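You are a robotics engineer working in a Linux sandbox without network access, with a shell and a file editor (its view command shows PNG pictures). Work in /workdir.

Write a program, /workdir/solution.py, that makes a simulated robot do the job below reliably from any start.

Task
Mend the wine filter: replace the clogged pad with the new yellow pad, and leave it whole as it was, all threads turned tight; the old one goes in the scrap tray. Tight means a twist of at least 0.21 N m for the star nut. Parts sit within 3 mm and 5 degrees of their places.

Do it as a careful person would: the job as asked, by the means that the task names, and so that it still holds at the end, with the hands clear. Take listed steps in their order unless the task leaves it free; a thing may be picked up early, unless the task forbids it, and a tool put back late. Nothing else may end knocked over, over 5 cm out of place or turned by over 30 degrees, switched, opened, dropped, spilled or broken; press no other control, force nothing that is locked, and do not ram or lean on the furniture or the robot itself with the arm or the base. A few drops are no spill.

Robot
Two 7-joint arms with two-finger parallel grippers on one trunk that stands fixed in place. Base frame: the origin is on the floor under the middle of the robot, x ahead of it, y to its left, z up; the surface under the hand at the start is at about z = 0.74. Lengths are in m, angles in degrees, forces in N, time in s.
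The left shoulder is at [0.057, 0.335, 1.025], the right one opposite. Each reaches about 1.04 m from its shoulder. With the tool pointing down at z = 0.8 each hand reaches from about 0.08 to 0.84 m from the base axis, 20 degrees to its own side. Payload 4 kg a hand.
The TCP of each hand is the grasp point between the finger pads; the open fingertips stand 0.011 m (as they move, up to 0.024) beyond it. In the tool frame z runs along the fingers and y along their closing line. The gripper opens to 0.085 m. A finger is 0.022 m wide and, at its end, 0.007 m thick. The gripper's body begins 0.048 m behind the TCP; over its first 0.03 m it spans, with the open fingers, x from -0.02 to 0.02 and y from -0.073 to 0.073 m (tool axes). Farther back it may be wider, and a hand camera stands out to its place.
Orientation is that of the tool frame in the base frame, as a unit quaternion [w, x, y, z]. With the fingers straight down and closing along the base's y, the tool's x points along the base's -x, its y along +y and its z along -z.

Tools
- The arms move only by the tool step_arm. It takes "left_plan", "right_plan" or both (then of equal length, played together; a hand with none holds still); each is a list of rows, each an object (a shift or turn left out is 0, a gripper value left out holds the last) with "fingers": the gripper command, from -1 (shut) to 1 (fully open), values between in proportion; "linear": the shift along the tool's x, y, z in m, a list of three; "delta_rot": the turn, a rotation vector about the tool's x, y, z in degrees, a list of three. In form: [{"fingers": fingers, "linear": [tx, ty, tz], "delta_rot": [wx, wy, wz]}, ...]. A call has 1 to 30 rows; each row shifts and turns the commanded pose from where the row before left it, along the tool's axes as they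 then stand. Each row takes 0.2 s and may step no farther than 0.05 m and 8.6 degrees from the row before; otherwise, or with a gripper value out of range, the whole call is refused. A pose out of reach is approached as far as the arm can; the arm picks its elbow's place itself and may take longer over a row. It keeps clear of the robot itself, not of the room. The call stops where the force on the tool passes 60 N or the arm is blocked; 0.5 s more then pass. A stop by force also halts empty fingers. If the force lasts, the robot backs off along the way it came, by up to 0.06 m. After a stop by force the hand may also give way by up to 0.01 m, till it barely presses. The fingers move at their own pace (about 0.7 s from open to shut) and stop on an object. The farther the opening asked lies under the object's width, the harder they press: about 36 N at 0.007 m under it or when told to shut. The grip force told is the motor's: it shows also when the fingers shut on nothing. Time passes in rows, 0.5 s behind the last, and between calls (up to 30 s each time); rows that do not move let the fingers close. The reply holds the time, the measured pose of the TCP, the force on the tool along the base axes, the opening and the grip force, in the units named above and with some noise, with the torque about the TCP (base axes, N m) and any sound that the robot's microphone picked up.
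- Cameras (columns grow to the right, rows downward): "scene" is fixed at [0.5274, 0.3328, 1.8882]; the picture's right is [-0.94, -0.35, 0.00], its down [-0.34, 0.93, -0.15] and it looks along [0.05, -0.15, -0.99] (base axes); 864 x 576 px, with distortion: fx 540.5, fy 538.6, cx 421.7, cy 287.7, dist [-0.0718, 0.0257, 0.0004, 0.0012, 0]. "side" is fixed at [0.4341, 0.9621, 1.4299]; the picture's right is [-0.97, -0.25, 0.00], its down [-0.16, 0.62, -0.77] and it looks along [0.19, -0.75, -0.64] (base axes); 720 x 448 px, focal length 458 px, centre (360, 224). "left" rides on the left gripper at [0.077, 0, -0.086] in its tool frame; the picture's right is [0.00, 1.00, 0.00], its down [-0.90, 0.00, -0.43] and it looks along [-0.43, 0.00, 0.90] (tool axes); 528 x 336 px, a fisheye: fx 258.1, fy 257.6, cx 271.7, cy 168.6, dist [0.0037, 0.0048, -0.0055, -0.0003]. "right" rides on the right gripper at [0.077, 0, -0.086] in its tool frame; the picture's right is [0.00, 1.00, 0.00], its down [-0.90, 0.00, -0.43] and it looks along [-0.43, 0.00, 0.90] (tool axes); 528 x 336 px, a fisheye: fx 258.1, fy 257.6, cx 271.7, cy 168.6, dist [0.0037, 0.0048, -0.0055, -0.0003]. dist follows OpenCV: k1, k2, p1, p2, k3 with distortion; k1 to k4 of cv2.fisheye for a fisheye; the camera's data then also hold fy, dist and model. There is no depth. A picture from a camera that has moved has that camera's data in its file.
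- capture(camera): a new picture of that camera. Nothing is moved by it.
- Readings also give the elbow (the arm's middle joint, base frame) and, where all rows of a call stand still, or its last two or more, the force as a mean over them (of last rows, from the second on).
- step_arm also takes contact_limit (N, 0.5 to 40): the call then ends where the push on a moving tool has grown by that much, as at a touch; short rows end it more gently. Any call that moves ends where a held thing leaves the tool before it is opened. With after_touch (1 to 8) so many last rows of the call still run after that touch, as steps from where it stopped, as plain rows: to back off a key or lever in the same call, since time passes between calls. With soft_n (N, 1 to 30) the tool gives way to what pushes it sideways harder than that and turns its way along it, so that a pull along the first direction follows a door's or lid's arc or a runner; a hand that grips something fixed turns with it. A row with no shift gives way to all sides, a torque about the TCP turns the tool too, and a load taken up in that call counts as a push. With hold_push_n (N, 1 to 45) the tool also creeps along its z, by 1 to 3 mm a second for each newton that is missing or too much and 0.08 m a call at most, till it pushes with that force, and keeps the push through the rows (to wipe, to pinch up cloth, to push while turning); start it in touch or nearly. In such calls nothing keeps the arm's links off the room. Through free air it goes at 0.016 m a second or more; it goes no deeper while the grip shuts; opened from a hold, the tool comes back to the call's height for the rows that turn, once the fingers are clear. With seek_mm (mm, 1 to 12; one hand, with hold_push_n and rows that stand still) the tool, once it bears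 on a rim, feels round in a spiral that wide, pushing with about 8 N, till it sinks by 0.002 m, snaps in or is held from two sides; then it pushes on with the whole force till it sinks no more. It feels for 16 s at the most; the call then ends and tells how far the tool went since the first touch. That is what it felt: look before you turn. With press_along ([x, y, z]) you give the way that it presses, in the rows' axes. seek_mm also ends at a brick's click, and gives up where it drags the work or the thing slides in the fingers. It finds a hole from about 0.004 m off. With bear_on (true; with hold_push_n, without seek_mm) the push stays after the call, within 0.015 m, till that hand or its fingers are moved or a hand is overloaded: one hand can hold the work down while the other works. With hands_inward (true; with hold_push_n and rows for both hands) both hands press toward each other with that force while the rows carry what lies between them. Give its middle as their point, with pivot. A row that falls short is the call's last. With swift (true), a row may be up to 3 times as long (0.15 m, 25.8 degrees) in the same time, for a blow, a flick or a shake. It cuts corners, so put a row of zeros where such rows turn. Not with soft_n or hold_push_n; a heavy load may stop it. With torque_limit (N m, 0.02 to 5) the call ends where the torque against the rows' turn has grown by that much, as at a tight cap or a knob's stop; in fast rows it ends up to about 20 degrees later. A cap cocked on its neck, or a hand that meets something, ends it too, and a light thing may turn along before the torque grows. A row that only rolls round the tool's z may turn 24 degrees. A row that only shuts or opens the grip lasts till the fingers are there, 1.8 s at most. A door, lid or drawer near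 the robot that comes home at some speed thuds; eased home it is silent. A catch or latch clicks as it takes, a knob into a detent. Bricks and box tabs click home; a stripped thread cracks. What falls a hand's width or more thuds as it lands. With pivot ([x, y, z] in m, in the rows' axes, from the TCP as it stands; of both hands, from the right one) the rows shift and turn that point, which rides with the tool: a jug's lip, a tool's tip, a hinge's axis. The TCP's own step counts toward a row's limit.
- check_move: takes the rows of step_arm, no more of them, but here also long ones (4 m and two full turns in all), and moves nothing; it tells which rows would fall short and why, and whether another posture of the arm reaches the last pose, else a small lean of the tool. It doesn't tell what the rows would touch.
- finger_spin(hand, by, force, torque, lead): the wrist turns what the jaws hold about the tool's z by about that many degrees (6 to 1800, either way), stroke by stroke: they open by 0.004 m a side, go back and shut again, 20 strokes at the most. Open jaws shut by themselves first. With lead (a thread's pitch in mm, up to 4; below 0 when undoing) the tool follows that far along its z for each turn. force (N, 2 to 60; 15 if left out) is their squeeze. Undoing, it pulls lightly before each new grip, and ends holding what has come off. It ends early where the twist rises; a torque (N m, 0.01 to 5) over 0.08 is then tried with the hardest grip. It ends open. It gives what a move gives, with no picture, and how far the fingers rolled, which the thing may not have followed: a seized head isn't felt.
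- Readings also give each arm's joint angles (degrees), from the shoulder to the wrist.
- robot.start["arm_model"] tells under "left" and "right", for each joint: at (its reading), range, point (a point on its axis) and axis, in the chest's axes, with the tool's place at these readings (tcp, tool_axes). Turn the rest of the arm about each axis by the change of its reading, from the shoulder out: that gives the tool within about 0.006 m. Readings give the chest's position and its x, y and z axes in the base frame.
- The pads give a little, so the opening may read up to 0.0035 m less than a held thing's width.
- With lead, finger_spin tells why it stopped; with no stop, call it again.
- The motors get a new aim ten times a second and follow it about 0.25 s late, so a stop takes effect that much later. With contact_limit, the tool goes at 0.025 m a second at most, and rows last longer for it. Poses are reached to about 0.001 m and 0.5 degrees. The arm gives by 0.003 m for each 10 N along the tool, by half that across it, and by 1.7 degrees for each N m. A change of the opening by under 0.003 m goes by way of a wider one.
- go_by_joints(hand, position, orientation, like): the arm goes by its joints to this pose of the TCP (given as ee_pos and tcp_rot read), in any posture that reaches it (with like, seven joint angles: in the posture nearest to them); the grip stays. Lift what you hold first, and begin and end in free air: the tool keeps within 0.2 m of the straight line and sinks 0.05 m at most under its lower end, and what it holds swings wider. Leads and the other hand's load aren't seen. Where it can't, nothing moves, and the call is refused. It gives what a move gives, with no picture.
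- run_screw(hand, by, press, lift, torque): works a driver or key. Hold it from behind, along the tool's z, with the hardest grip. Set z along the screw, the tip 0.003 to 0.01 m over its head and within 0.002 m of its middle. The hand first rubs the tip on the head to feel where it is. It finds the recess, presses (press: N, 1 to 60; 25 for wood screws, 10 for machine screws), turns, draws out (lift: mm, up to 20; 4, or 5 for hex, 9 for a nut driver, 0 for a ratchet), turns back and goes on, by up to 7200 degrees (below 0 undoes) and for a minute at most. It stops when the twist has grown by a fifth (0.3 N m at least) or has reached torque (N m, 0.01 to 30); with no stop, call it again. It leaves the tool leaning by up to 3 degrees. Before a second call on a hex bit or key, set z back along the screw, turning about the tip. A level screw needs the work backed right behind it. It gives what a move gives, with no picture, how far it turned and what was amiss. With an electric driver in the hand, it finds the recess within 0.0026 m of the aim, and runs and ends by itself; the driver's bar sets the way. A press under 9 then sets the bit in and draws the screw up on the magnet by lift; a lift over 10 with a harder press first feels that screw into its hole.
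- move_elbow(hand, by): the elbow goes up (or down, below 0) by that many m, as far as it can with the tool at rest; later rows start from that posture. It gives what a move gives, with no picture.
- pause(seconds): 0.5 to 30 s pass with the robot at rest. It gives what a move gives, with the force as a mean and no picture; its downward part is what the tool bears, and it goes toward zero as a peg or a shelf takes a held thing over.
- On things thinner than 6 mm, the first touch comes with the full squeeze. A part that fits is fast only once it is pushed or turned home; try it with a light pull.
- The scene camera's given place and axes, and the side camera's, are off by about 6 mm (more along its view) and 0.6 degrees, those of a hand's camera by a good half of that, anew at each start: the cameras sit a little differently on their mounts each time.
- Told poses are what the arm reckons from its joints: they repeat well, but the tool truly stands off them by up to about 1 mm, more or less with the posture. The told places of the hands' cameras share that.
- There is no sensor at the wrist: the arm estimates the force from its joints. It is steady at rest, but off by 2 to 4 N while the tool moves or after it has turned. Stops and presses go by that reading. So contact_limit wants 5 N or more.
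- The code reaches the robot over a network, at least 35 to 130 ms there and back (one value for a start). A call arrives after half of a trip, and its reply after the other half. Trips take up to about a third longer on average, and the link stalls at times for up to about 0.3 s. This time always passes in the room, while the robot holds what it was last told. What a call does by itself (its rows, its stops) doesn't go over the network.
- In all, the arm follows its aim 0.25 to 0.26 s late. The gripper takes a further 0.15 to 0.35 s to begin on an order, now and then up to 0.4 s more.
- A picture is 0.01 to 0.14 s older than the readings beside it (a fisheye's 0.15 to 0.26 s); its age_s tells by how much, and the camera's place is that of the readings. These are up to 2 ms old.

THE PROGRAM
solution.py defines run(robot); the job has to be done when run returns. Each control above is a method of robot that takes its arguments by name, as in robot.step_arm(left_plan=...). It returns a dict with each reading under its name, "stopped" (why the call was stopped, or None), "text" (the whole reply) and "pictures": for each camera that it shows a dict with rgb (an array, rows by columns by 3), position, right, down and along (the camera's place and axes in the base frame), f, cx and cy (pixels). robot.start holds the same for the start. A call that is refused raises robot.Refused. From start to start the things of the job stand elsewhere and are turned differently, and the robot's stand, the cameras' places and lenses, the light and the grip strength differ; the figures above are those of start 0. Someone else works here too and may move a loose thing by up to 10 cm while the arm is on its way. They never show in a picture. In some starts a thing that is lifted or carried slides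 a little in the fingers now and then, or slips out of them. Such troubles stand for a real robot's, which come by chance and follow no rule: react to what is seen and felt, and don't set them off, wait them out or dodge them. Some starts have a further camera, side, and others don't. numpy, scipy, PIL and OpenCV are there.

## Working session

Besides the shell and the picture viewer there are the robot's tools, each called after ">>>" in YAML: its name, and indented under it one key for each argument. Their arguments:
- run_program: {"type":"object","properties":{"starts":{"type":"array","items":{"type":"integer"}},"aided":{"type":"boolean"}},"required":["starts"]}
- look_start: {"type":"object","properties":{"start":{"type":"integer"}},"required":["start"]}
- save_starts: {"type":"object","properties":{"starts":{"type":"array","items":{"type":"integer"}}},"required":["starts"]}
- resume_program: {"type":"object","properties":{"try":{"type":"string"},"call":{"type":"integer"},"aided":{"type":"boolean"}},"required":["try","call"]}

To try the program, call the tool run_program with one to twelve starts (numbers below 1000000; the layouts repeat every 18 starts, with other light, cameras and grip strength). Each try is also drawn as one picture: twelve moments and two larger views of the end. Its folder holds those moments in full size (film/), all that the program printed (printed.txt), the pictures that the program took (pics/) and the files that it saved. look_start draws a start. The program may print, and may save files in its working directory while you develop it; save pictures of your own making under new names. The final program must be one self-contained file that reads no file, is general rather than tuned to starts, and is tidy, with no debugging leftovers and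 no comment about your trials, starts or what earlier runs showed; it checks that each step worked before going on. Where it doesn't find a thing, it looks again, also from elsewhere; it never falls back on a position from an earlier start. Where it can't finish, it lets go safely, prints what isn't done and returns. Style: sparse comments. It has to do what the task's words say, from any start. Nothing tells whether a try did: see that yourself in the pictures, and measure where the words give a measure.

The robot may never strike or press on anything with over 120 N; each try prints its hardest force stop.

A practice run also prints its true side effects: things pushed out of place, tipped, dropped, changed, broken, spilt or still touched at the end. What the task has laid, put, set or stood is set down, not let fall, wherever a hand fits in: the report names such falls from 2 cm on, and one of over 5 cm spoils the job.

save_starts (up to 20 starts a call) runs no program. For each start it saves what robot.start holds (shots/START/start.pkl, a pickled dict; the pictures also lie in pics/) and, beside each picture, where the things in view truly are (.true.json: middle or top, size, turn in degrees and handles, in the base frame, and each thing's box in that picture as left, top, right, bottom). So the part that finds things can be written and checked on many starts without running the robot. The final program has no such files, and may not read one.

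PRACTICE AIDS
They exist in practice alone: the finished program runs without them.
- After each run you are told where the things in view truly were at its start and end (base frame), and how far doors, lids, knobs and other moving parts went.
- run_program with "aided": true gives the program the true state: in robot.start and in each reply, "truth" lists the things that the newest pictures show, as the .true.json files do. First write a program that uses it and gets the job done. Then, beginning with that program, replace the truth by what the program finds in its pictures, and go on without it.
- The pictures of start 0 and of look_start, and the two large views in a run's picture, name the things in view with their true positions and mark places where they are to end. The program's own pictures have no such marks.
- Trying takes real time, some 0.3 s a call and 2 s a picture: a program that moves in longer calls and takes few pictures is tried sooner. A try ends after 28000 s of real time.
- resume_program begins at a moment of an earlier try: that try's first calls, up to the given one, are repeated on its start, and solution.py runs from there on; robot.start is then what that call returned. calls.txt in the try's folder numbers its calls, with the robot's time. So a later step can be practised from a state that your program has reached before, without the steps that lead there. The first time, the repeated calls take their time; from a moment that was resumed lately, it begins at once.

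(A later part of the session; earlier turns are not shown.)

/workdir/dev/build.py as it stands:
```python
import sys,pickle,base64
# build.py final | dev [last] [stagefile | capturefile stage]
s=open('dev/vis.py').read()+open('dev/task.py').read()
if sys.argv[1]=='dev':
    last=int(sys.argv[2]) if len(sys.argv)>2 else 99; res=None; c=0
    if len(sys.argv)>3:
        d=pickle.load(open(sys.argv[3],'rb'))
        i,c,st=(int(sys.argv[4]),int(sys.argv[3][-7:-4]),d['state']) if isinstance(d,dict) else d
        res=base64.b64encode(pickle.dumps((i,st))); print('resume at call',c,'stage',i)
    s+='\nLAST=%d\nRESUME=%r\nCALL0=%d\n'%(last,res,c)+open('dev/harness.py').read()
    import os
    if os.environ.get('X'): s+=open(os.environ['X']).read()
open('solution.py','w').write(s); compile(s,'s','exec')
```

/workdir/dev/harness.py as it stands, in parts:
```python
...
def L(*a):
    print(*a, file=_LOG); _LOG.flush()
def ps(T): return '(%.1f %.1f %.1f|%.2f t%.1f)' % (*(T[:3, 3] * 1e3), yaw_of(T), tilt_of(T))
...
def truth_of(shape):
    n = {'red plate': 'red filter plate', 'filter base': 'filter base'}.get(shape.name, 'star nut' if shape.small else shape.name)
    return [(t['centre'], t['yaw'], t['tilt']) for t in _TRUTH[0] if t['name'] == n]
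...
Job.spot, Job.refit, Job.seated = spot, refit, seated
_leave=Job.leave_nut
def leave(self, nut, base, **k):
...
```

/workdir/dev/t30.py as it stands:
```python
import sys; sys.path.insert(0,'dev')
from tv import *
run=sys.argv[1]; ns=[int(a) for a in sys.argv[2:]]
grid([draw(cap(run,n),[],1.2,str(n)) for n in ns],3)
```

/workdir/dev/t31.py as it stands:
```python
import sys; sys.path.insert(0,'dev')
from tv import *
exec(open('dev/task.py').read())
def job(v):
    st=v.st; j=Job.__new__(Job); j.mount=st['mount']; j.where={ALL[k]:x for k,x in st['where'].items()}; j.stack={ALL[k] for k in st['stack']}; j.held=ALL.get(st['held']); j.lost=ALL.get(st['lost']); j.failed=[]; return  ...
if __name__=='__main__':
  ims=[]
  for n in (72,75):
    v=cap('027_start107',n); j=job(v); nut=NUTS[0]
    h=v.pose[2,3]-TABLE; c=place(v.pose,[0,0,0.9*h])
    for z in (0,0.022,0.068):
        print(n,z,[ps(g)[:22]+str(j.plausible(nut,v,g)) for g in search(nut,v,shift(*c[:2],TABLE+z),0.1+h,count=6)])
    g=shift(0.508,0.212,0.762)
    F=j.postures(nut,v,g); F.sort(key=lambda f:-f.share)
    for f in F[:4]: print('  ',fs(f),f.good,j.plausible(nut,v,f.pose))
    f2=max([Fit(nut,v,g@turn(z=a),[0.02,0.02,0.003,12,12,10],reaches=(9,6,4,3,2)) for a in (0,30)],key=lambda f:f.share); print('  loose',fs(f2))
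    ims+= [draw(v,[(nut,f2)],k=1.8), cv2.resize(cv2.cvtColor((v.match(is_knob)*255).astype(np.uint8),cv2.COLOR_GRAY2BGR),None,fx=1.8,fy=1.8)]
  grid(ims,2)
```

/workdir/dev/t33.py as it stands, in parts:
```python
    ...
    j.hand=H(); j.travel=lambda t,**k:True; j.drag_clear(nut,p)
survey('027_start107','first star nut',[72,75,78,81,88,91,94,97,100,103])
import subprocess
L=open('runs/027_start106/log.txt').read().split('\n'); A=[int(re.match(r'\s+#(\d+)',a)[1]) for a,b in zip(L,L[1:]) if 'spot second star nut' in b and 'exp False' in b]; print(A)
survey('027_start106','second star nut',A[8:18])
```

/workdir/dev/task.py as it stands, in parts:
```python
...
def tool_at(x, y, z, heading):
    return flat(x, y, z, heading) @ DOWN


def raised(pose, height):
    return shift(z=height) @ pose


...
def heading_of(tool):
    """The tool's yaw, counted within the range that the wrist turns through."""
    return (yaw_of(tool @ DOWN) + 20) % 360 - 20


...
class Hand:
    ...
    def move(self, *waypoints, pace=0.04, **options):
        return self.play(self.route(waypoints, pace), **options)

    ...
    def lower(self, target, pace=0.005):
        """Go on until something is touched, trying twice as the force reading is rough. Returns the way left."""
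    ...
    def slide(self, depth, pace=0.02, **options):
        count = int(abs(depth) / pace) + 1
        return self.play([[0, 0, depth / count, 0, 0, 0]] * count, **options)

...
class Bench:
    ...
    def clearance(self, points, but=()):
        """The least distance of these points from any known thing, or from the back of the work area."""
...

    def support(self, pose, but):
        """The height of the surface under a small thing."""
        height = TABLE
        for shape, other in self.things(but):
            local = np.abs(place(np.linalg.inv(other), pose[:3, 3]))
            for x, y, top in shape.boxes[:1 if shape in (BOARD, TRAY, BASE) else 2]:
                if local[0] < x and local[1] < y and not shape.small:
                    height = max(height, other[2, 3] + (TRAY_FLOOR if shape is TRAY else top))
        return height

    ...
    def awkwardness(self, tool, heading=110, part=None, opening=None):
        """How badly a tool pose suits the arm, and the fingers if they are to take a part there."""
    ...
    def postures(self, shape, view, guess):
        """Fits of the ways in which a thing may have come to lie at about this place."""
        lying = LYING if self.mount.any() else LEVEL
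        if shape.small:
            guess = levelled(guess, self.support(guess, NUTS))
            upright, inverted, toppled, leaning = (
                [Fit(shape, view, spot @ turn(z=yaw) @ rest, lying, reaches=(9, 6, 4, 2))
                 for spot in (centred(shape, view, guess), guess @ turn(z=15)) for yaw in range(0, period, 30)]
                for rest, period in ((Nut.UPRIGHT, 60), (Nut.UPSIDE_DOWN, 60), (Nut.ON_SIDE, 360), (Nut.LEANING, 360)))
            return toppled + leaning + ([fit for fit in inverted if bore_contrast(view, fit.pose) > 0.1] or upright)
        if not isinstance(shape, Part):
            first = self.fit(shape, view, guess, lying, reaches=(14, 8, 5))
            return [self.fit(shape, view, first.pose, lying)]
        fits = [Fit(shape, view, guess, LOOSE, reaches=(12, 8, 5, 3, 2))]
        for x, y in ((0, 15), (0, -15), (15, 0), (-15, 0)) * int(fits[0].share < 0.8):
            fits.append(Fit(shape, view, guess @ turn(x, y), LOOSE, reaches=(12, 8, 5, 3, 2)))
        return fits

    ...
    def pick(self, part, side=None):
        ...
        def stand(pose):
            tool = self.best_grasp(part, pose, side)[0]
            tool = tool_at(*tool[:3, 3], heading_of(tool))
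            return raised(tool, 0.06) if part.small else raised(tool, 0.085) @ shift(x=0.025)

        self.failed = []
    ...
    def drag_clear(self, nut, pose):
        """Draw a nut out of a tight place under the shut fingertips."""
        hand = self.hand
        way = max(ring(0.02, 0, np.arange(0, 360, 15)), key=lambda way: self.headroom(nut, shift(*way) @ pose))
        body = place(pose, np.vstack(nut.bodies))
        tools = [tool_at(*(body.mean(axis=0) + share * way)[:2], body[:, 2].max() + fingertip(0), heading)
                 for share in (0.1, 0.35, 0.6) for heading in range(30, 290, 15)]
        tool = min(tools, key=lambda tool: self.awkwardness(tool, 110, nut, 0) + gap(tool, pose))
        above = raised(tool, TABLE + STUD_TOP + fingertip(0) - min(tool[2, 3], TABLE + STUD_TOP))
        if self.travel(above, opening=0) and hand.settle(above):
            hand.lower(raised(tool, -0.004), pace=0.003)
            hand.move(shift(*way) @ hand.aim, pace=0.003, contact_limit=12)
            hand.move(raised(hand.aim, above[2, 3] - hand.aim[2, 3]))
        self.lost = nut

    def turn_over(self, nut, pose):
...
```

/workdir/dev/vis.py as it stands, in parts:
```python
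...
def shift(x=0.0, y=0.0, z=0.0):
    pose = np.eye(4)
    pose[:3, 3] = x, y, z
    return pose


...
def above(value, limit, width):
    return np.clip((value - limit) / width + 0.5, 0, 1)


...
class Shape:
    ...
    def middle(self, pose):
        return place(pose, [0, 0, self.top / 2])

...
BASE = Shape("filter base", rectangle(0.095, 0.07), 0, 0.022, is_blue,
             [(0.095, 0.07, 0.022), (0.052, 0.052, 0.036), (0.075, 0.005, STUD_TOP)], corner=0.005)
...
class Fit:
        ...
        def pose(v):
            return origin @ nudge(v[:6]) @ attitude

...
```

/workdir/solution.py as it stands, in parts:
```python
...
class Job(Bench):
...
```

```bash
cd /workdir; sed -i "s/if 'spot second star nut' in b and 'exp False' in b\]/if 'spot second star nut' in b and 'exp False' in b and 'capture' in a]/; s/^survey('027_start107'/#&/" dev/t33.py; python3 dev/t33.py; awk '/!!! DROP/{f=1} f' runs/027_start107/log.txt | head -9 | cut -c1-150;  awk '/!!! DROP/{f=1} f' runs/027_start106/log.txt | head -9 | cut -c1-150
```

```text
[125, 128, 131, 134, 159, 162, 165, 194, 197, 200, 256, 259, 262, 265, 268, 271, 274, 277, 280, 283, 305, 308, 311, 314, 317, 320, 323, 326, 329, 332]
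027_start106 (586.4 76.3 740.0 | yaw 36.35 rx 0.00 ry -0.00) [586.4   76.27 753.  ] [[0.467, 0.271, 0.753], [0.586, 0.076, 0.753]] 36.454585313797
 room 0.004136358188367523 head -0.009479544972295294
settle (576.0 70.3 844.0 | yaw 45.00 rx 0.00 ry -0.00)
lower (576.0 70.3 786.0 | yaw 45.00 rx 0.00 ry -0.00) 0.0023507721646464502
move (558.7 60.3 786.0 | yaw 45.00 rx 0.00 ry -0.00)
move (558.7 60.3 844.0 | yaw 45.00 rx 0.00 ry -0.00)
!!! DROP first star nut (516.2 211.3 839.8|-75.98 t0.1)
  #67 move<travel t154/245 (515.6 211.6 868.5|-76.10 t0.3) j1 54 j7 -76 F[ 1.8  2.5 -1.1] T-0.02 w48.4/0  
  #68 move<travel t155/247 (515.6 211.6 868.4|-76.10 t0.3) j1 54 j7 -76 F[ 1.   2.3 -1.3] T-0.02 w0.0/26  
  #69 grip<check_grip t156/248 (515.6 211.6 868.4|-76.10 t0.3) j1 54 j7 -76 F[ 0.7  2.3 -1.2] T-0.04 w0.0/27  
  #70 move<travel t158/250 (515.4 211.5 989.7|-120.25 t0.3) j1 53 j7 -46 F[-1.5  2.2 -0.9] T0.34 w0.0/26  
  #71 rest<look<sightings<survey t159/252 (515.6 211.9 989.6|-120.10 t0.3) j1 53 j7 -46 F[-1.8  2.5  0. ] T0.36 w0.0/26  
  #72 capture
    spot first star nut False exp False [([0.508, 0.212, 0.779], 86.0, 17), ([0.511, 0.069, 0.821], -103.0, 0)]
  #73 move<travel t164/262 (429.1 200.0 989.8|179.77 t0.3) j1 60 j7 -0 F[ 1.5  4.1 -0.1] T0.28 w0.0/26  
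!!! DROP second star nut (582.2 101.7 842.5|-77.18 t0.5)
  #120 move<travel t290/482 (582.3 101.3 873.0|-77.41 t0.2) j1 51 j7 -96 F[0.5 0.5 1.3] T0.05 w48.4/0  
  #121 move<travel t292/484 (582.3 101.3 873.0|-77.41 t0.2) j1 51 j7 -96 F[ 0.5 -0.2  1.6] T0.05 w0.0/32  
  #122 grip<check_grip t293/484 (582.3 101.3 873.0|-77.41 t0.2) j1 51 j7 -96 F[0.6 0.  2. ] T0.03 w0.0/32  
  #123 move<travel t295/486 (582.7 102.0 992.4|-119.74 t0.1) j1 46 j7 -63 F[0.6 0.1 0.7] T-0.04 w0.0/32  
  #124 rest<look<sightings<survey t296/487 (582.7 101.7 992.0|-119.74 t0.1) j1 46 j7 -63 F[0.9 0.2 0.7] T0.00 w0.0/32  
  #125 capture
    spot second star nut False exp False [([0.467, 0.271, 0.753], -96.0, 0), ([0.585, 0.076, 0.753], 38.0, 0)]
  #126 move<travel t302/497 (579.7 149.6 993.0|179.77 t0.3) j1 38 j7 -3 F[0.2 0.2 0.7] T-0.21 w0.0/32  
```

```bash
cd /workdir; python3 - <<'E'
s=open('dev/harness.py').read()
s=s.replace("_leave=Job.leave_nut","""_survey=Job.survey
def survey(self, shape):
    p=_survey(self, shape); L('    survey', shape.name, ps(p), truth_of(shape) or ''); return p
Job.survey=survey
_leave=Job.leave_nut""")
open('dev/harness.py','w').write(s)
E
python3 dev/build.py dev 1 runs/027_start107/c072.pkl 1; cp solution.py /tmp/s107.py
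```

```text
resume at call 72 stage 1
```

>>> resume_program:
  try: "027_start107"
  call: 72
  aided: true

```text
start 107: the program ran to its end; ended at 314 s after 52 calls; force stops 0; side effects: none; picture: runs/030_start107/film.png
truly, at the start (base frame, m): filter base middle [0.514, 0.14, 0.78], turned -103.0 degrees; yellow pad middle [0.536, 0.455, 0.764], turned -97.0 degrees; red filter plate middle [0.527, 0.137, 0.786], turned -103.0 degrees; white pad middle [0.527, 0.137, 0.794], turned -103.0 degrees; filter head middle [0.527, 0.137, 0.832], turned -103.0 degrees; star nut middle [0.543, 0.205, 0.821], turned -103.0 degrees; star nut middle [0.511, 0.069, 0.821], turned -103.0 degrees; clogged pad middle [0.527, 0.137, 0.778], turned -103.0 degrees; scrap top [0.556, -0.183, 0.744], turned -86.0 degrees; scrap tray middle [0.556, -0.183, 0.751], turned -86.0 degrees
truly, at the end (base frame, m): filter base middle [0.514, 0.14, 0.78], turned -103.0 degrees; yellow pad middle [0.536, 0.455, 0.764], turned -97.0 degrees; red filter plate middle [0.527, 0.137, 0.786], turned -103.0 degrees; white pad middle [0.527, 0.137, 0.794], turned -103.0 degrees; filter head middle [0.527, 0.137, 0.832], turned -103.0 degrees; star nut middle [0.508, 0.212, 0.779], turned 86.0 degrees; star nut middle [0.511, 0.069, 0.821], turned -103.0 degrees; clogged pad middle [0.527, 0.137, 0.778], turned -103.0 degrees; scrap top [0.556, -0.183, 0.744], turned -86.0 degrees; muslin middle [0.35, -0.583, 0.759], its own corners [[0.255, -0.623, 0.741], [0.298, -0.55, 0.741], [0.403, -0.558, 0.741], [0.344, -0.654, 0.742]], 23% lying open; blue glass cloth middle [0.526, -0.607, 0.76], its own corners [[0.523, -0.61, 0.741], [0.57, -0.49, 0.758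], [0.578, -0.535, 0.771], [0.427, -0.663, 0.741]], 22% lying open; pad board middle [0.61, 0.446, 0.751], turned -97.0 degrees
FAILED 1 take off the first nut Trouble('the first star nut cannot be made out')
```

```bash
cd /workdir; d=$(ls -d runs/*_start107 | tail -1); grep -vE "capture|rest<" $d/log.txt | cut -c1-210 | tail -60; python3 dev/build.py dev 2 runs/027_start106/c125.pkl 2
```

```text
  #73  t160/253 (515.6 211.9 989.4|-120.10 t0.3) j1 53 j7 -46 F[-1.6  2.4  0.3] T0.37 w0.0/26  
STAGE 1 take off the first nut at call 73
  #74 move<travel<survey t162/254 (580.1 149.1 989.5|-120.00 t0.3) j1 47 j7 -53 F[-0.2  3.6  1.2] T0.11 w0.0/26  
  #77 move<travel<survey t170/269 (580.4 149.6 989.4|-179.89 t0.3) j1 42 j7 1 F[-0.5  4.8  1.6] T0.36 w0.0/26  
  #80 move<travel<survey t182/289 (429.9 200.1 989.9|-179.89 t0.3) j1 59 j7 -1 F[1.6 3.5 1.5] T0.37 w0.0/26  
  #83 move<travel<survey t195/309 (450.5 49.7 989.5|89.84 t0.4) j1 54 j7 66 F[0.1 4.8 0.9] T0.08 w0.0/26  
  #86 move<travel<survey t202/322 (680.1 300.4 988.5|-179.77 t0.5) j1 18 j7 13 F[-0.1  3.4  0.8] T0.25 w0.0/26  
  #89 move<travel<survey t210/336 (499.7 349.4 990.0|-109.79 t0.4) j1 41 j7 -36 F[2.1 3.1 0.4] T0.10 w0.0/26  
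  #92 move<travel<survey t219/350 (535.7 -116.0 989.4|170.13 t0.3) j1 53 j7 -22 F[1.7 6.1 1.8] T0.19 w0.0/26  
  #95 move<travel<survey t227/365 (429.4 -99.9 990.6|170.13 t0.3) j1 71 j7 -20 F[0.3 2.8 2.6] T0.25 w0.0/26  
  #98 move<travel<survey t239/383 (599.6 470.6 989.0|179.89 t0.4) j1 9 j7 36 F[2.5 2.6 0.8] T0.19 w0.0/26  
  #101 move<travel<survey t247/398 (429.8 499.5 990.0|179.89 t0.2) j1 16 j7 46 F[1.7 2.8 0.5] T0.18 w0.0/26  
    survey first star nut (510.1 216.5 770.0|-62.32 t65.0) [([0.508, 0.212, 0.779], 86.0, 17), ([0.511, 0.069, 0.821], -103.0, 0)]
  #104 move<travel<locate t259/418 (503.6 204.7 847.0|64.11 t0.3) j1 28 j7 113 F[0.8 2.3 1.5] T-0.01 w0.0/27  
    spot first star nut (500.4 204.6 770.0|120.03 t65.0) n26 sh0.58 exp (510.1 216.5 770.0|-62.32 t65.0) [([0.508, 0.212, 0.779], 86.0, 17), ([0.511, 0.069, 0.821], -103.0, 0)]
  #107 move<travel<locate t265/429 (505.1 218.7 847.9|126.25 t0.3) j1 37 j7 64 F[2.2 1.4 2.4] T0.24 w0.0/26  
    spot first star nut (507.4 232.0 770.0|-71.36 t65.0) n27 sh0.71 exp (500.4 204.6 770.0|120.03 t65.0) [([0.508, 0.212, 0.779], 86.0, 17), ([0.511, 0.069, 0.821], -103.0, 0)]
  #110 move<travel<locate t274/445 (499.6 220.9 847.4|129.95 t0.3) j1 38 j7 61 F[1.8 2.5 1.4] T0.21 w0.0/26  
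    spot first star nut (484.7 219.8 776.5|80.07 t90.0) n31 sh0.61 exp (507.4 232.0 770.0|-71.36 t65.0) [([0.508, 0.212, 0.779], 86.0, 17), ([0.511, 0.069, 0.821], -103.0, 0)]
  #113 move<travel<locate t285/463 (496.9 218.0 847.3|80.18 t0.3) j1 29 j7 101 F[0.  3.8 1.5] T0.22 w0.0/26  
    spot first star nut (505.5 220.2 762.0|45.36 t0.0) n25 sh0.60 exp (484.7 219.8 776.5|80.07 t90.0) [([0.508, 0.212, 0.779], 86.0, 17), ([0.511, 0.069, 0.821], -103.0, 0)]
  #116 move<travel<locate t293/476 (505.0 220.2 853.2|135.44 t0.3) j1 38 j7 57 F[-0.3  3.6  2.5] T0.35 w0.0/27  
    spot first star nut (482.9 223.5 776.5|72.20 t90.0) n28 sh0.62 exp (505.5 220.2 762.0|45.36 t0.0) [([0.508, 0.212, 0.779], 86.0, 17), ([0.511, 0.069, 0.821], -103.0, 0)]
  #119 move<travel<locate t304/496 (494.8 219.7 847.1|72.18 t0.2) j1 28 j7 108 F[0.9 2.1 0.9] T0.00 w0.0/27  
    spot first star nut (500.0 205.1 776.5|150.11 t90.0) n30 sh0.61 exp (482.9 223.5 776.5|72.20 t90.0) [([0.508, 0.212, 0.779], 86.0, 17), ([0.511, 0.069, 0.821], -103.0, 0)]
Traceback (most recent call last):
  File "solution.py", line 1598, in run
    try: job.carry_out(step)
         ~~~~~~~~~~~~~^^^^^^
  File "solution.py", line 1506, in carry_out
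    return step()
  File "solution.py", line 1485, in <lambda>
    ("take off the first nut", lambda: self.take_nut_off(NUTS[0])),
                                       ~~~~~~~~~~~~~~~~~^^^^^^^^^
  File "solution.py", line 1300, in take_nut_off
    self.park(nut)
    ~~~~~~~~~^^^^^
  File "solution.py", line 1193, in park
    self.put_aside(part, goal, side=next(self.free_rails(part), None))
    ~~~~~~~~~~~~~~^^^^^^^^^^^^^^^^^^^^^^^^^^^^^^^^^^^^^^^^^^^^^^^^^^^^
  File "solution.py", line 1174, in put_aside
    self.pick(part, None if part is self.lost else side)
    ~~~~~~~~~^^^^^^^^^^^^^^^^^^^^^^^^^^^^^^^^^^^^^^^^^^^
  File "solution.py", line 1051, in pick
    pose = self.locate(part, stand)
  File "solution.py", line 928, in locate
    raise Trouble(f"the {shape.name} cannot be made out")
<run_path>.Trouble: the first star nut cannot be made out

  #122 grip<withdraw t311/508 (494.7 219.7 847.1|72.18 t0.2) j1 28 j7 107 F[ 0.5  2.4 -0.2] T-0.05 w12.7/0  
  #123 move<withdraw t312/510 (495.1 220.3 940.4|72.34 t0.1) j1 30 j7 104 F[ 1.1  2.1 -1. ] T-0.09 w12.7/0  
  #124 move<travel<withdraw t314/512 (450.0 310.4 1080.2|72.34 t0.1) j1 24 j7 110 F[1.3 0.1 0.7] T0.00 w12.7/0  
resume at call 125 stage 2
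```

>>> resume_program:
  try: "027_start106"
  call: 125
  aided: true

```text
start 106: the program ran to its end; ended at 742 s after 197 calls; force stops 0; side effects: none; picture: runs/031_start106/film.png
truly, at the start (base frame, m): filter base middle [0.596, 0.187, 0.78], turned -96.0 degrees; yellow pad middle [0.569, 0.474, 0.764], turned -87.0 degrees; red filter plate middle [0.61, 0.186, 0.786], turned -96.0 degrees; white pad middle [0.61, 0.186, 0.794], turned -96.0 degrees; filter head middle [0.61, 0.186, 0.832], turned -96.0 degrees; star nut middle [0.618, 0.256, 0.821], turned -96.0 degrees; star nut middle [0.602, 0.116, 0.821], turned -96.0 degrees; clogged pad middle [0.61, 0.186, 0.778], turned -96.0 degrees; scrap top [0.625, -0.152, 0.744], turned -68.0 degrees; scrap tray middle [0.625, -0.152, 0.751], turned -68.0 degrees; pad board middle [0.644, 0.478, 0.751], turned -87.0 degrees
truly, at the end (base frame, m): filter base middle [0.597, 0.187, 0.78], turned -96.0 degrees; yellow pad middle [0.569, 0.474, 0.764], turned -87.0 degrees; red filter plate middle [0.609, 0.185, 0.786], turned -96.0 degrees; white pad middle [0.609, 0.185, 0.794], turned -96.0 degrees; filter head middle [0.61, 0.186, 0.832], turned -96.0 degrees; star nut middle [0.467, 0.271, 0.753], turned -96.0 degrees; star nut middle [0.494, 0.02, 0.753], turned 59.0 degrees; clogged pad middle [0.609, 0.185, 0.778], turned -96.0 degrees; scrap top [0.625, -0.152, 0.744], turned -68.0 degrees; scrap tray middle [0.625, -0.152, 0.751], turned -68.0 degrees; muslin middle [0.4, -0.533, 0.759], its own corners [[0.305, -0.573, 0.741], [0.348, -0.5, 0.741], [0.453, -0.508, 0.741], [0.394, -0.604, 0.742]], 23% lying open; blue glass cloth middle [0.576, -0.557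, 0.76], its own corners [[0.573, -0.56, 0.741], [0.62, -0.44, 0.758], [0.628, -0.485, 0.771], [0.477, -0.613, 0.741]], 22% lying open
END 1257.1379480361938
```

```bash
cd /workdir; d=$(ls -d runs/*_start106 | tail -1); grep -vE "capture|rest<" $d/log.txt | cut -c1-210 | tail -60
```

```text
    survey second star nut (589.7 94.5 748.0|-52.36 t65.0) [([0.467, 0.271, 0.753], -96.0, 0), ([0.585, 0.076, 0.753], 38.0, 0)]
  #247 move<travel<locate t605/1036 (584.6 82.1 824.1|73.74 t0.1) j1 24 j7 79 F[ 0.6 -1.2  0. ] T-0.03 w0.0/30  
    spot second star nut (584.8 76.8 740.0|37.44 t0.0) n44 sh0.92 exp (589.7 94.5 748.0|-52.36 t65.0) [([0.467, 0.271, 0.753], -96.0, 0), ([0.585, 0.076, 0.753], 38.0, 0)]
  #250 move<travel<locate t612/1051 (583.8 76.3 829.8|82.46 t0.1) j1 25 j7 71 F[-0.8  0.4 -0.8] T-0.19 w0.0/30  
    spot second star nut (584.6 76.7 740.0|37.05 t0.0) n39 sh0.87 exp (584.8 76.8 740.0|37.44 t0.0) [([0.467, 0.271, 0.753], -96.0, 0), ([0.585, 0.076, 0.753], 38.0, 0)]
  #253 move<travel<drag_clear t621/1066 (573.0 71.2 843.2|29.91 t0.1) j1 19 j7 114 F[-1.  -1.5 -0.9] T0.05 w0.0/30  
  #254 move<settle<drag_clear t622/1067 (573.0 71.2 843.1|30.02 t0.1) j1 19 j7 114 F[-0.5 -2.  -0.7] T0.05 w0.0/29  
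  #255 move<settle<drag_clear t623/1068 (573.9 70.8 843.4|30.02 t0.1) j1 19 j7 114 F[-0.2 -1.7  0.2] T-0.03 w0.0/30  
  #256 move<lower<drag_clear t627/1074 (573.6 70.5 791.0|30.02 t0.1) j1 20 j7 114 F[-0.4  0.5 -0.3] T-0.06 w0.0/30 stopped in row 20 (left hand): the force on the tool changed by as much as was asked; the comma
  #257 move<lower<drag_clear t629/1076 (574.4 70.4 791.0|30.02 t0.1) j1 20 j7 114 F[-0.1  0.1  0.1] T-0.03 w0.0/30 stopped in row 2 (left hand): the force on the tool changed by as much as was asked; the comman
  #258 move<drag_clear<pick t631/1079 (556.5 60.9 791.0|29.91 t0.1) j1 21 j7 112 F[ 0.  -0.4  1. ] T0.01 w0.0/30  
  #259 move<drag_clear<pick t632/1080 (556.1 61.2 844.0|30.02 t0.0) j1 20 j7 113 F[-0.3 -0.9  0.8] T0.03 w0.0/29  
  #260 move<travel<survey t633/1082 (583.8 76.5 990.4|60.10 t0.1) j1 22 j7 91 F[0.2 0.6 0.3] T-0.02 w0.0/30  
  #263 move<travel<survey t643/1097 (579.7 149.3 990.1|-179.89 t0.0) j1 29 j7 -11 F[0.7 1.8 1.7] T0.08 w0.0/30  
  #266 move<travel<survey t653/1114 (449.1 49.2 989.9|89.68 t0.3) j1 34 j7 53 F[0.7 1.  0.9] T0.15 w0.0/30  
    survey second star nut (570.5 68.9 740.0|51.60 t0.0) [([0.467, 0.271, 0.753], -96.0, 0), ([0.575, 0.07, 0.753], 72.0, 65)]
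  #269 move<travel<locate t659/1125 (570.1 68.8 831.1|66.49 t0.1) j1 24 j7 83 F[0.9 0.2 0.4] T0.15 w0.0/30  
    spot second star nut (586.3 74.5 748.0|-107.33 t65.0) n40 sh0.95 exp (570.5 68.9 740.0|51.60 t0.0) [([0.467, 0.271, 0.753], -96.0, 0), ([0.575, 0.07, 0.753], 72.0, 65)]
  #272 move<travel<locate t666/1137 (571.5 70.0 825.1|63.91 t0.1) j1 23 j7 85 F[ 0.1 -0.4  0.6] T0.21 w0.0/30  
    spot second star nut (586.2 74.1 748.0|-107.64 t65.0) n38 sh0.93 exp (586.3 74.5 748.0|-107.33 t65.0) [([0.467, 0.271, 0.753], -96.0, 0), ([0.575, 0.07, 0.753], 72.0, 65)]
  #275 move<travel<take t673/1149 (571.7 69.3 795.9|63.44 t0.3) j1 23 j7 85 F[-0.6 -0.6  1.4] T0.03 w47.7/0  
  #276 move<settle<take t673/1149 (571.5 69.3 795.9|63.44 t0.3) j1 23 j7 85 F[-0.3 -0.2  1.6] T-0.01 w47.7/0  
  #277 move<lower<take t675/1151 (571.6 69.0 765.3|63.44 t0.3) j1 23 j7 85 F[ 0.5  0.6 -0.7] T0.19 w47.7/0  
  #278 grip<take<turn_over t677/1153 (571.6 69.0 765.4|63.44 t0.3) j1 23 j7 85 F[ 0.5  0.9 -0.8] T0.17 w34.7/40  
  #279 move<take<turn_over t678/1156 (570.5 69.1 789.8|63.34 t0.3) j1 23 j7 85 F[ 0.4 -0.1 -4.4] T0.06 w34.7/40  
    refit second star nut [ 10.53 -10.31  15.54 -72.67  53.94 140.67] n32 sh0.86  (584.0 74.3 773.9|-108.46 t64.7) [([0.467, 0.271, 0.753], -96.0, 0), ([0.574, 0.07, 0.778], 72.0, 64)]
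  #282 move<travel<set_down t682/1169 (530.8 14.6 793.2|63.08 t0.9) j1 29 j7 79 F[ 0.3 -0.5 -0.4] T0.18 w31.9/40  
    refit second star nut [  9.14 -10.74   9.82 -55.52  54.95 151.63] n31 sh0.84  (543.8 18.7 771.7|-111.80 t54.3) [([0.467, 0.271, 0.753], -96.0, 0), ([0.534, 0.018, 0.777], 65.0, 48)]
  #285 move<lower<set_down t685/1175 (528.4 13.0 768.8|63.92 t11.9) j1 41 j7 67 F[0.4 1.3 0.2] T-0.08 w31.9/40 stopped in row 7 (left hand): the force on the tool changed by as much as was asked; the commanded 
  #286 move<lower<set_down t686/1177 (528.6 12.9 768.9|64.18 t11.4) j1 41 j7 67 F[-0.3  0.6  0.1] T-0.02 w31.9/40 stopped in row 2 (left hand): the force on the tool changed by as much as was asked; the command
  #287 grip<release<set_down t688/1179 (528.2 13.2 768.8|64.18 t11.4) j1 41 j7 67 F[ 0.1 -0.7  0.2] T-0.02 w45.6/0  
  #288 slide<release<set_down t689/1180 (522.2 5.9 813.8|64.09 t11.4) j1 41 j7 67 F[-0.1  0.4 -1.2] T-0.20 w45.6/0  
  #289 move<travel<locate t694/1185 (532.6 16.3 825.8|-161.71 t2.0) j1 46 j7 -33 F[-0.2  1.2 -0.1] T0.01 w45.6/0  
    spot second star nut (541.0 25.2 748.0|-98.53 t65.0) n63 sh0.97 exp (544.7 19.6 748.0|-107.64 t65.0) [([0.467, 0.271, 0.753], -96.0, 0), ([0.531, 0.02, 0.753], 82.0, 65)]
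  #292 move<travel<take t703/1198 (498.6 3.5 789.8|-151.56 t43.4) j1 91 j7 -81 F[ 0.7 -0.4  1.3] T0.32 w45.6/0  
  #293 move<settle<take t703/1198 (498.4 3.5 790.1|-151.52 t43.3) j1 91 j7 -81 F[ 1.  -1.3  1.1] T0.38 w45.6/0  
  #294 move<settle<take t704/1199 (498.2 2.8 789.4|-152.30 t44.2) j1 92 j7 -81 F[ 1.6 -0.6  0.8] T0.27 w45.6/0  
  #295 move<settle<take t705/1200 (498.2 2.8 789.2|-152.24 t45.0) j1 92 j7 -82 F[ 1.7 -0.9  1. ] T0.27 w45.6/0  
  #296 move<lower<take t707/1201 (516.8 13.1 767.3|-152.20 t44.6) j1 89 j7 -81 F[-0.5  0.3 -0.6] T-0.09 w45.6/0  
  #297 grip<take<turn_over t708/1203 (516.9 13.4 767.5|-152.20 t44.6) j1 89 j7 -81 F[-0.3  0.1 -0.8] T-0.06 w32.9/40  
  #298 move<take<turn_over t710/1205 (517.2 12.7 792.4|-152.20 t44.6) j1 89 j7 -80 F[-0.4  0.8 -1.1] T-0.25 w32.9/40  
    refit second star nut [-7.23  0.18 -1.35  5.07 19.91 29.82] n31 sh1.00  (540.9 25.2 773.8|-98.23 t64.8) [([0.467, 0.271, 0.753], -96.0, 0), ([0.531, 0.02, 0.778], 83.0, 65)]
  #301 move<travel<set_down t715/1213 (529.3 19.8 802.3|-152.40 t20.6) j1 34 j7 -35 F[-1.2  2.5 -1.4] T-0.04 w32.9/40  
    refit second star nut [-7.15  0.14 -1.54  4.95 20.09 29.85] n31 sh1.00  (523.7 16.8 769.7|-122.22 t0.3) [([0.467, 0.271, 0.753], -96.0, 0), ([0.524, 0.017, 0.782], 58.0, 0)]
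  #304 move<lower<set_down t718/1224 (529.0 19.5 774.0|-152.58 t20.3) j1 34 j7 -33 F[-0.7 -1.7  0. ] T0.03 w32.9/40 stopped in row 7 (left hand): the force on the tool changed by as much as was asked; the comma
  #305 grip<release<set_down t719/1226 (528.9 19.6 774.0|-152.51 t20.5) j1 34 j7 -34 F[ 0.  -1.3 -1.6] T-0.04 w45.6/0  
  #306 slide<release<set_down t720/1227 (543.0 27.0 816.5|-152.51 t20.5) j1 33 j7 -35 F[ 0.4 -0.4 -1.5] T-0.05 w45.6/0  
  #307 move<travel<locate t725/1232 (525.7 17.0 831.7|87.73 t0.2) j1 34 j7 58 F[ 0.4 -1.3 -1.3] T0.08 w45.6/0  
    spot second star nut (523.9 17.5 740.0|-121.58 t0.0) n58 sh1.00 exp (525.1 17.0 740.0|-122.33 t0.0) [([0.467, 0.271, 0.753], -96.0, 0), ([0.524, 0.017, 0.753], 58.0, 0)]
  #310 move<travel<take t728/1236 (523.7 18.0 801.1|88.38 t0.2) j1 34 j7 58 F[ 0.1 -1.9 -0.9] T0.03 w42.8/0  
  #311 move<settle<take t729/1236 (523.7 18.0 801.2|88.38 t0.2) j1 34 j7 58 F[-0.3 -2.  -0.9] T0.03 w42.8/0  
  #312 move<lower<take t731/1239 (523.8 17.6 770.9|88.38 t0.2) j1 34 j7 58 F[0.8 0.8 0.9] T0.07 w42.8/0  
  #313 grip<take<pick t733/1241 (523.8 17.8 770.8|88.70 t0.2) j1 34 j7 57 F[-0.4  0.1  0. ] T0.09 w32.9/40  
  #314 move<take<pick t734/1243 (523.9 17.9 795.8|88.70 t0.1) j1 34 j7 57 F[-0.1  1.3 -0.8] T-0.17 w32.9/40  
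    refit second star nut [-0.74  0.05  0.39 -0.13  1.15 29.73] n23 sh0.96  (522.9 17.6 765.0|118.53 t1.1) [([0.467, 0.271, 0.753], -96.0, 0), ([0.523, 0.017, 0.778], 58.0, 0)]
  #317 move<travel<set_down t737/1248 (495.4 21.0 800.6|88.86 t1.3) j1 35 j7 55 F[0.  1.2 0.4] T0.04 w32.9/40  
    refit second star nut [-1.14  0.13  0.57  0.24  2.04 29.76] n26 sh1.00  (494.0 20.4 770.0|118.59 t0.9) [([0.467, 0.271, 0.753], -96.0, 0), ([0.495, 0.02, 0.783], 58.0, 1)]
  #320 move<lower<set_down t740/1254 (494.5 20.6 771.0|88.86 t1.7) j1 36 j7 54 F[ 0.4  0.9 -0.5] T0.00 w32.9/40 stopped in row 7 (left hand): the force on the tool changed by as much as was asked; the commanded
  #321 grip<release<set_down t741/1255 (494.5 20.6 771.0|88.86 t1.7) j1 36 j7 54 F[ 0.3  0.6 -0.9] T-0.02 w46.5/0  
  #322 slide<release<set_down t742/1257 (494.7 18.7 816.2|88.86 t1.7) j1 36 j7 54 F[ 0.2 -1.2 -1.4] T0.01 w46.5/0  
```

```bash
cd /workdir; python3 dev/t30.py 030_start107 106 109 112 115 118 121; grep -E "survey |spot" runs/031_start106/log.txt | head -12 | cut -c1-170
```

```text
  #127 move<travel<survey t298/553 (580.1 149.7 990.6|-120.25 t0.1) j1 44 j7 -57 F[0.7 0.8 1.2] T-0.04 w0.0/32  
  #128 rest<look<survey<survey t300/554 (580.1 149.5 990.4|-120.25 t0.1) j1 44 j7 -57 F[0.8 1.3 0.7] T-0.02 w0.0/32  
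  #130 move<travel<survey t308/568 (580.5 149.6 990.5|179.89 t0.3) j1 38 j7 -3 F[ 0.1  1.8 -0.4] T-0.10 w0.0/32  
  #131 rest<look<survey<survey t309/569 (580.5 149.6 990.4|180.00 t0.3) j1 38 j7 -3 F[ 0.5  1.9 -0.5] T-0.11 w0.0/32  
  #133 move<travel<survey t316/581 (430.1 199.7 989.5|179.89 t0.3) j1 51 j7 -6 F[0.6 0.7 0.6] T-0.01 w0.0/32  
  #134 rest<look<survey<survey t317/583 (430.5 199.7 989.3|179.89 t0.3) j1 51 j7 -6 F[0.2 0.5 0.4] T0.01 w0.0/32  
    survey second star nut (577.2 63.0 754.5|139.81 t90.0) [([0.467, 0.271, 0.753], -96.0, 0), ([0.585, 0.076, 0.753], 38.0, 0)]
    spot second star nut (585.1 81.2 766.0|-141.79 t180.0) n31 sh0.74 exp (577.2 63.0 754.5|139.81 t90.0) [([0.467, 0.271, 0.753], -96.0, 0), ([0.585, 0.076, 0.753], 38.0
    spot second star nut (590.9 93.6 754.5|-22.51 t90.0) n37 sh0.70 exp (585.1 81.2 766.0|-141.79 t180.0) [([0.467, 0.271, 0.753], -96.0, 0), ([0.585, 0.076, 0.753], 38.0
    spot second star nut (590.7 93.7 754.5|-21.50 t90.0) n37 sh0.61 exp (590.9 93.6 754.5|-22.51 t90.0) [([0.467, 0.271, 0.753], -96.0, 0), ([0.585, 0.076, 0.753], 38.0, 
    spot second star nut (575.8 68.5 754.5|145.09 t90.0) n40 sh0.66 exp (590.7 93.7 754.5|-21.50 t90.0) [([0.467, 0.271, 0.753], -96.0, 0), ([0.585, 0.076, 0.753], 38.0, 
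    spot second star nut (576.0 69.2 754.5|145.98 t90.0) n38 sh0.62 exp (575.8 68.5 754.5|145.09 t90.0) [([0.467, 0.271, 0.753], -96.0, 0), ([0.585, 0.076, 0.753], 38.0, 
```

View /workdir/pics/m.png

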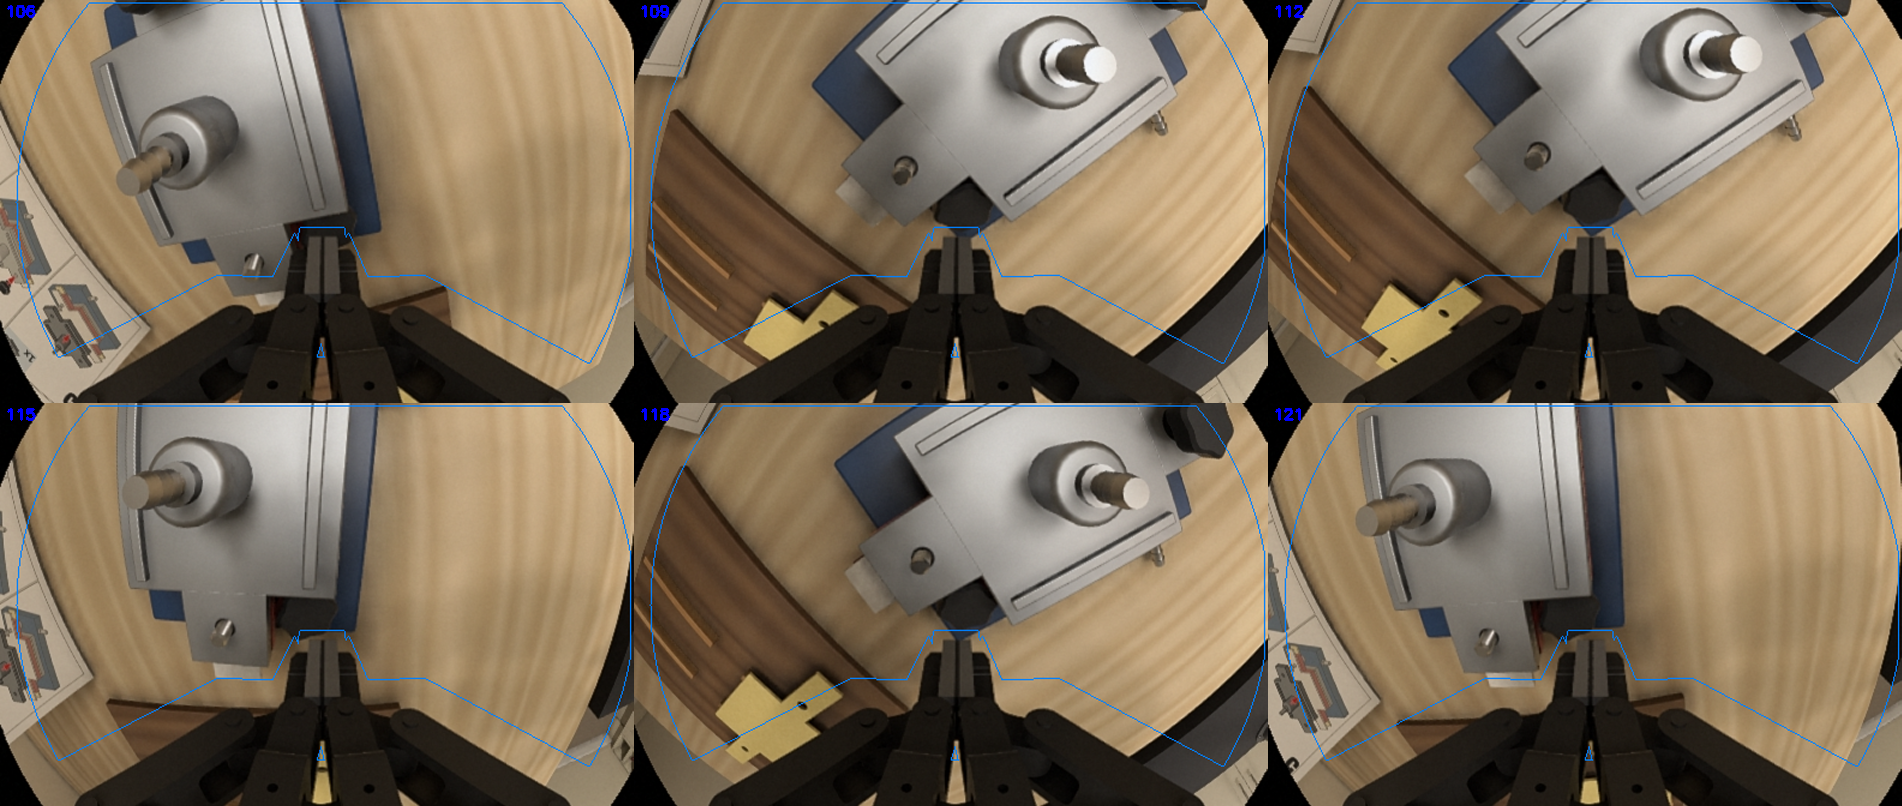

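```bash
cd /workdir; python3 - <<'E'
s=open('dev/task.py').read()
def rep(old,new):
    global s
    assert s.count(old)==1,(s.count(old),old); s=s.replace(old,new)
rep('''        if shape.small:
            sight = np.linspace(shape.middle(pose) + [0, 0, 0.013], view.pose[:3, 3], 40)
            if self.clearance(sight, [shape]) < -0.003 or pose[0, 3] > self.where[BASE][0, 3] + 0.2:
                return False
''','''        if shape.small and (self.sight(shape, pose, view.pose) < -0.003 or pose[0, 3] > self.where[BASE][0, 3] + 0.2):
            return False
''')
rep('''    def support(self, pose, but):''','''    def sight(self, nut, pose, camera):
        """How far a camera's line of sight to a nut passes from everything else."""
        return self.clearance(np.linspace(nut.middle(pose) + [0, 0, nut.top / 2], camera[:3, 3], 40), [nut])

    def support(self, pose, but):''')
rep('''            tool = tool_at(*tool[:3, 3], heading_of(tool))
            return raised(tool, 0.06) if part.small else raised(tool, 0.085) @ shift(x=0.025)
''','''            heading = heading_of(tool)
            if not part.small:
                return raised(tool_at(*tool[:3, 3], heading), 0.085) @ shift(x=0.025)
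            tools = [raised(tool_at(*tool[:3, 3], heading + angle), height)
                     for height in (0.06, 0.09) for angle in range(0, 360, 30)]
            return min(tools, key=lambda tool: self.awkwardness(tool, heading, part, self.hand.opening)
                       + 20 * max(0, 0.015 - self.sight(part, pose, tool @ self.on_tool)) + 0.1 * tool[2, 3])
''')
rep('''            hand.lower(raised(tool, -0.004), pace=0.003)
            hand.move(shift(*way) @ hand.aim, pace=0.003, contact_limit=12)
            hand.move(raised(hand.aim, above[2, 3] - hand.aim[2, 3]))
        self.lost = nut
''','''            hand.lower(raised(tool, -0.008), pace=0.003)
            hand.slide(0.002)
            hand.move(shift(*way) @ hand.aim, pace=0.003, contact_limit=12)
            hand.move(raised(hand.aim, above[2, 3] - hand.aim[2, 3]))
            self.where[nut] = shift(*way) @ pose
''')
open('dev/task.py','w').write(s)
E
python3 dev/build.py dev 1 runs/027_start107/c072.pkl 1
```

```text
resume at call 72 stage 1
```

>>> resume_program:
  try: "027_start107"
  call: 72
  aided: true

```text
start 107: the program ran to its end; ended at 319 s after 68 calls; force stops 0; side effects: none; picture: runs/032_start107/film.png
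truly, at the start (base frame, m): filter base middle [0.514, 0.14, 0.78], turned -103.0 degrees; yellow pad middle [0.536, 0.455, 0.764], turned -97.0 degrees; red filter plate middle [0.527, 0.137, 0.786], turned -103.0 degrees; white pad middle [0.527, 0.137, 0.794], turned -103.0 degrees; filter head middle [0.527, 0.137, 0.832], turned -103.0 degrees; star nut middle [0.543, 0.205, 0.821], turned -103.0 degrees; star nut middle [0.511, 0.069, 0.821], turned -103.0 degrees; clogged pad middle [0.527, 0.137, 0.778], turned -103.0 degrees; scrap top [0.556, -0.183, 0.744], turned -86.0 degrees; scrap tray middle [0.556, -0.183, 0.751], turned -86.0 degrees
truly, at the end (base frame, m): filter base middle [0.514, 0.14, 0.78], turned -103.0 degrees; yellow pad middle [0.536, 0.455, 0.764], turned -97.0 degrees; red filter plate middle [0.527, 0.137, 0.786], turned -103.0 degrees; white pad middle [0.527, 0.137, 0.794], turned -103.0 degrees; filter head middle [0.527, 0.137, 0.832], turned -103.0 degrees; star nut middle [0.397, 0.249, 0.753], turned -35.0 degrees; star nut middle [0.511, 0.069, 0.821], turned -103.0 degrees; clogged pad middle [0.527, 0.137, 0.778], turned -103.0 degrees; scrap top [0.556, -0.183, 0.744], turned -86.0 degrees; pad board middle [0.61, 0.446, 0.751], turned -97.0 degrees; muslin middle [0.35, -0.583, 0.759], its own corners [[0.255, -0.623, 0.741], [0.298, -0.55, 0.741], [0.403, -0.558, 0.741], [0.344, -0.654, 0.742]], 23% lying open; blue glass cloth middle [0.526, -0.607, 0.76], its own corners [[0.523, -0.61, 0.741], [0.57, -0.49, 0.758], [0.578, -0.535, 0.771], [0.427, -0.663, 0.741]], 22% lying open
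END 280.65617084503174
```

```bash
cd /workdir; d=$(ls -d runs/*_start107 | tail -1); grep -vE "capture|rest<|<survey" $d/log.txt | cut -c1-170 | tail -50
```

```text
  #73  t160/2 (515.8 212.1 989.7|-120.10 t0.3) j1 53 j7 -46 F[-1.6  2.4  0.2] T0.37 w0.0/27  
STAGE 1 take off the first nut at call 73
    survey first star nut (514.4 190.8 770.0|172.55 t65.0) [([0.508, 0.212, 0.779], 86.0, 17), ([0.511, 0.069, 0.821], -103.0, 0)]
  #104 move<travel<locate t253/155 (508.1 201.1 847.5|-121.08 t0.5) j1 53 j7 -34 F[0.2 3.  1.7] T0.36 w0.0/26  
    spot first star nut (490.4 193.3 770.0|107.57 t65.0) n31 sh0.70 exp (514.4 190.8 770.0|172.55 t65.0) [([0.508, 0.212, 0.779], 86.0, 17), ([0.511, 0.069, 0.821], -103.
  #107 move<travel<locate t262/171 (497.1 204.2 847.0|-170.94 t0.4) j1 48 j7 9 F[1.6 3.1 3.4] T0.30 w0.0/26  
    spot first star nut (478.3 210.6 776.5|97.88 t90.0) n35 sh0.71 exp (490.4 193.3 770.0|107.57 t65.0) [([0.508, 0.212, 0.779], 86.0, 17), ([0.511, 0.069, 0.821], -103.0
  #110 move<travel<locate t267/182 (490.7 211.9 847.1|-171.97 t0.4) j1 47 j7 11 F[1.4 2.  1.8] T0.30 w0.0/26  
    spot first star nut (482.8 218.6 776.5|73.44 t90.0) n34 sh0.61 exp (478.3 210.6 776.5|97.88 t90.0) [([0.508, 0.212, 0.779], 86.0, 17), ([0.511, 0.069, 0.821], -103.0,
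  #113 move<travel<drag_clear t275/196 (495.7 216.4 843.7|104.95 t0.4) j1 33 j7 80 F[2.2 2.6 0.6] T0.18 w0.0/26  
  #114 move<settle<drag_clear t276/196 (495.5 216.3 843.8|105.11 t0.4) j1 33 j7 80 F[1.6 2.3 1.2] T0.17 w0.0/26  
  #115 move<lower<drag_clear t278/201 (495.3 215.6 815.3|105.11 t0.4) j1 32 j7 82 F[-0.5 -0.7  1.6] T0.14 w0.0/26 stopped in row 12 (left hand): the force on the tool cha
  #116 move<lower<drag_clear t280/205 (495.0 215.0 814.9|105.11 t0.3) j1 32 j7 81 F[ 0.  -0.1 -0.9] T-0.09 w0.0/26 stopped in row 3 (left hand): the force on the tool cha
  #117 slide<drag_clear<pick t280/207 (496.0 216.0 813.8|105.11 t0.3) j1 32 j7 82 F[-0.5 -0.8  0.1] T-0.20 w0.0/26  
  #118 move<drag_clear<pick t282/213 (495.2 236.0 813.9|105.11 t0.3) j1 29 j7 84 F[ 0.  -1.7  2.4] T-0.08 w0.0/26  
  #119 move<drag_clear<pick t283/216 (494.6 237.3 844.2|105.11 t0.4) j1 30 j7 82 F[-0.7  0.9  0.5] T-0.23 w0.0/26  
  #120 move<travel<locate t285/218 (494.6 234.6 847.3|73.49 t0.3) j1 25 j7 108 F[-0.9  2.   1.1] T-0.07 w0.0/26  
    spot first star nut (507.5 231.4 762.0|79.82 t0.0) n39 sh0.85 exp (482.8 238.6 776.5|73.44 t90.0) [([0.507, 0.231, 0.777], 85.0, 0), ([0.511, 0.069, 0.821], -103.0, 0
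  #123 move<travel<locate t297/236 (507.5 230.9 852.6|-129.94 t0.5) j1 49 j7 -22 F[-1.   1.1  1.7] T0.11 w0.0/26  
    spot first star nut (506.4 229.9 762.0|82.85 t0.0) n41 sh0.95 exp (507.5 231.4 762.0|79.82 t0.0) [([0.507, 0.231, 0.777], 85.0, 0), ([0.511, 0.069, 0.821], -103.0, 0)
  #126 move<travel<take t301/242 (505.6 229.6 823.1|172.78 t0.1) j1 41 j7 28 F[1.1 2.2 3.2] T0.35 w42.8/0  
  #127 move<settle<take t301/244 (505.5 229.6 823.1|172.89 t0.0) j1 41 j7 28 F[1.4 1.3 3.2] T0.30 w42.8/0  
  #128 move<settle<take t302/246 (506.3 229.3 823.3|172.89 t0.1) j1 41 j7 28 F[0.6 2.5 3. ] T0.27 w42.8/0  
  #129 move<lower<take t304/254 (506.1 231.6 795.1|173.00 t0.1) j1 39 j7 30 F[ 1.3  2.1 -1.6] T-0.35 w42.4/0 stopped in row 6 (left hand): the force on the tool changed b
  #130 move<take<pick t305/256 (506.0 231.5 796.2|173.00 t0.1) j1 39 j7 29 F[ 1.2  4.3 -4.1] T-0.35 w42.0/0  
  #131 grip<take<pick t307/259 (505.9 229.2 796.7|173.00 t0.3) j1 39 j7 29 F[ 0.3  0.5 -2.7] T-0.23 w33.2/36  
  #132 move<take<pick t308/262 (506.3 229.3 822.1|173.00 t0.2) j1 40 j7 27 F[-1.2 -0.4 -2.5] T-0.28 w33.2/36  
    refit first star nut [-0.21 -0.05 -1.43 -1.37  0.89 30.61] n20 sh0.95  (506.6 229.7 789.4|-156.42 t1.5) [([0.507, 0.23, 0.802], 86.0, 1), ([0.511, 0.069, 0.821], -103
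  #135 move<travel<set_down t314/272 (395.4 249.1 803.1|53.12 t1.6) j1 25 j7 126 F[ 0.2 -2.5 -3. ] T-0.43 w33.2/36  
    refit first star nut [-0.27 -0.04 -1.43 -1.73  0.96 31.01] n21 sh1.00  (395.2 249.3 771.1|84.07 t0.3) [([0.395, 0.249, 0.784], -34.0, 0), ([0.511, 0.069, 0.821], -103
  #138 move<lower<set_down t317/278 (396.8 249.2 772.9|52.61 t2.2) j1 23 j7 127 F[-1.1  0.7  2.1] T0.18 w33.2/36 stopped in row 7 (left hand): the force on the tool chang
  #139 grip<release<set_down t318/279 (396.8 249.2 772.9|52.61 t2.2) j1 23 j7 127 F[-1.3  0.4  1.7] T0.14 w46.8/0  
  #140 slide<release<set_down t319/280 (397.6 248.1 818.0|52.61 t2.2) j1 25 j7 124 F[-0.4 -1.1 -0.6] T0.01 w46.8/0  
```

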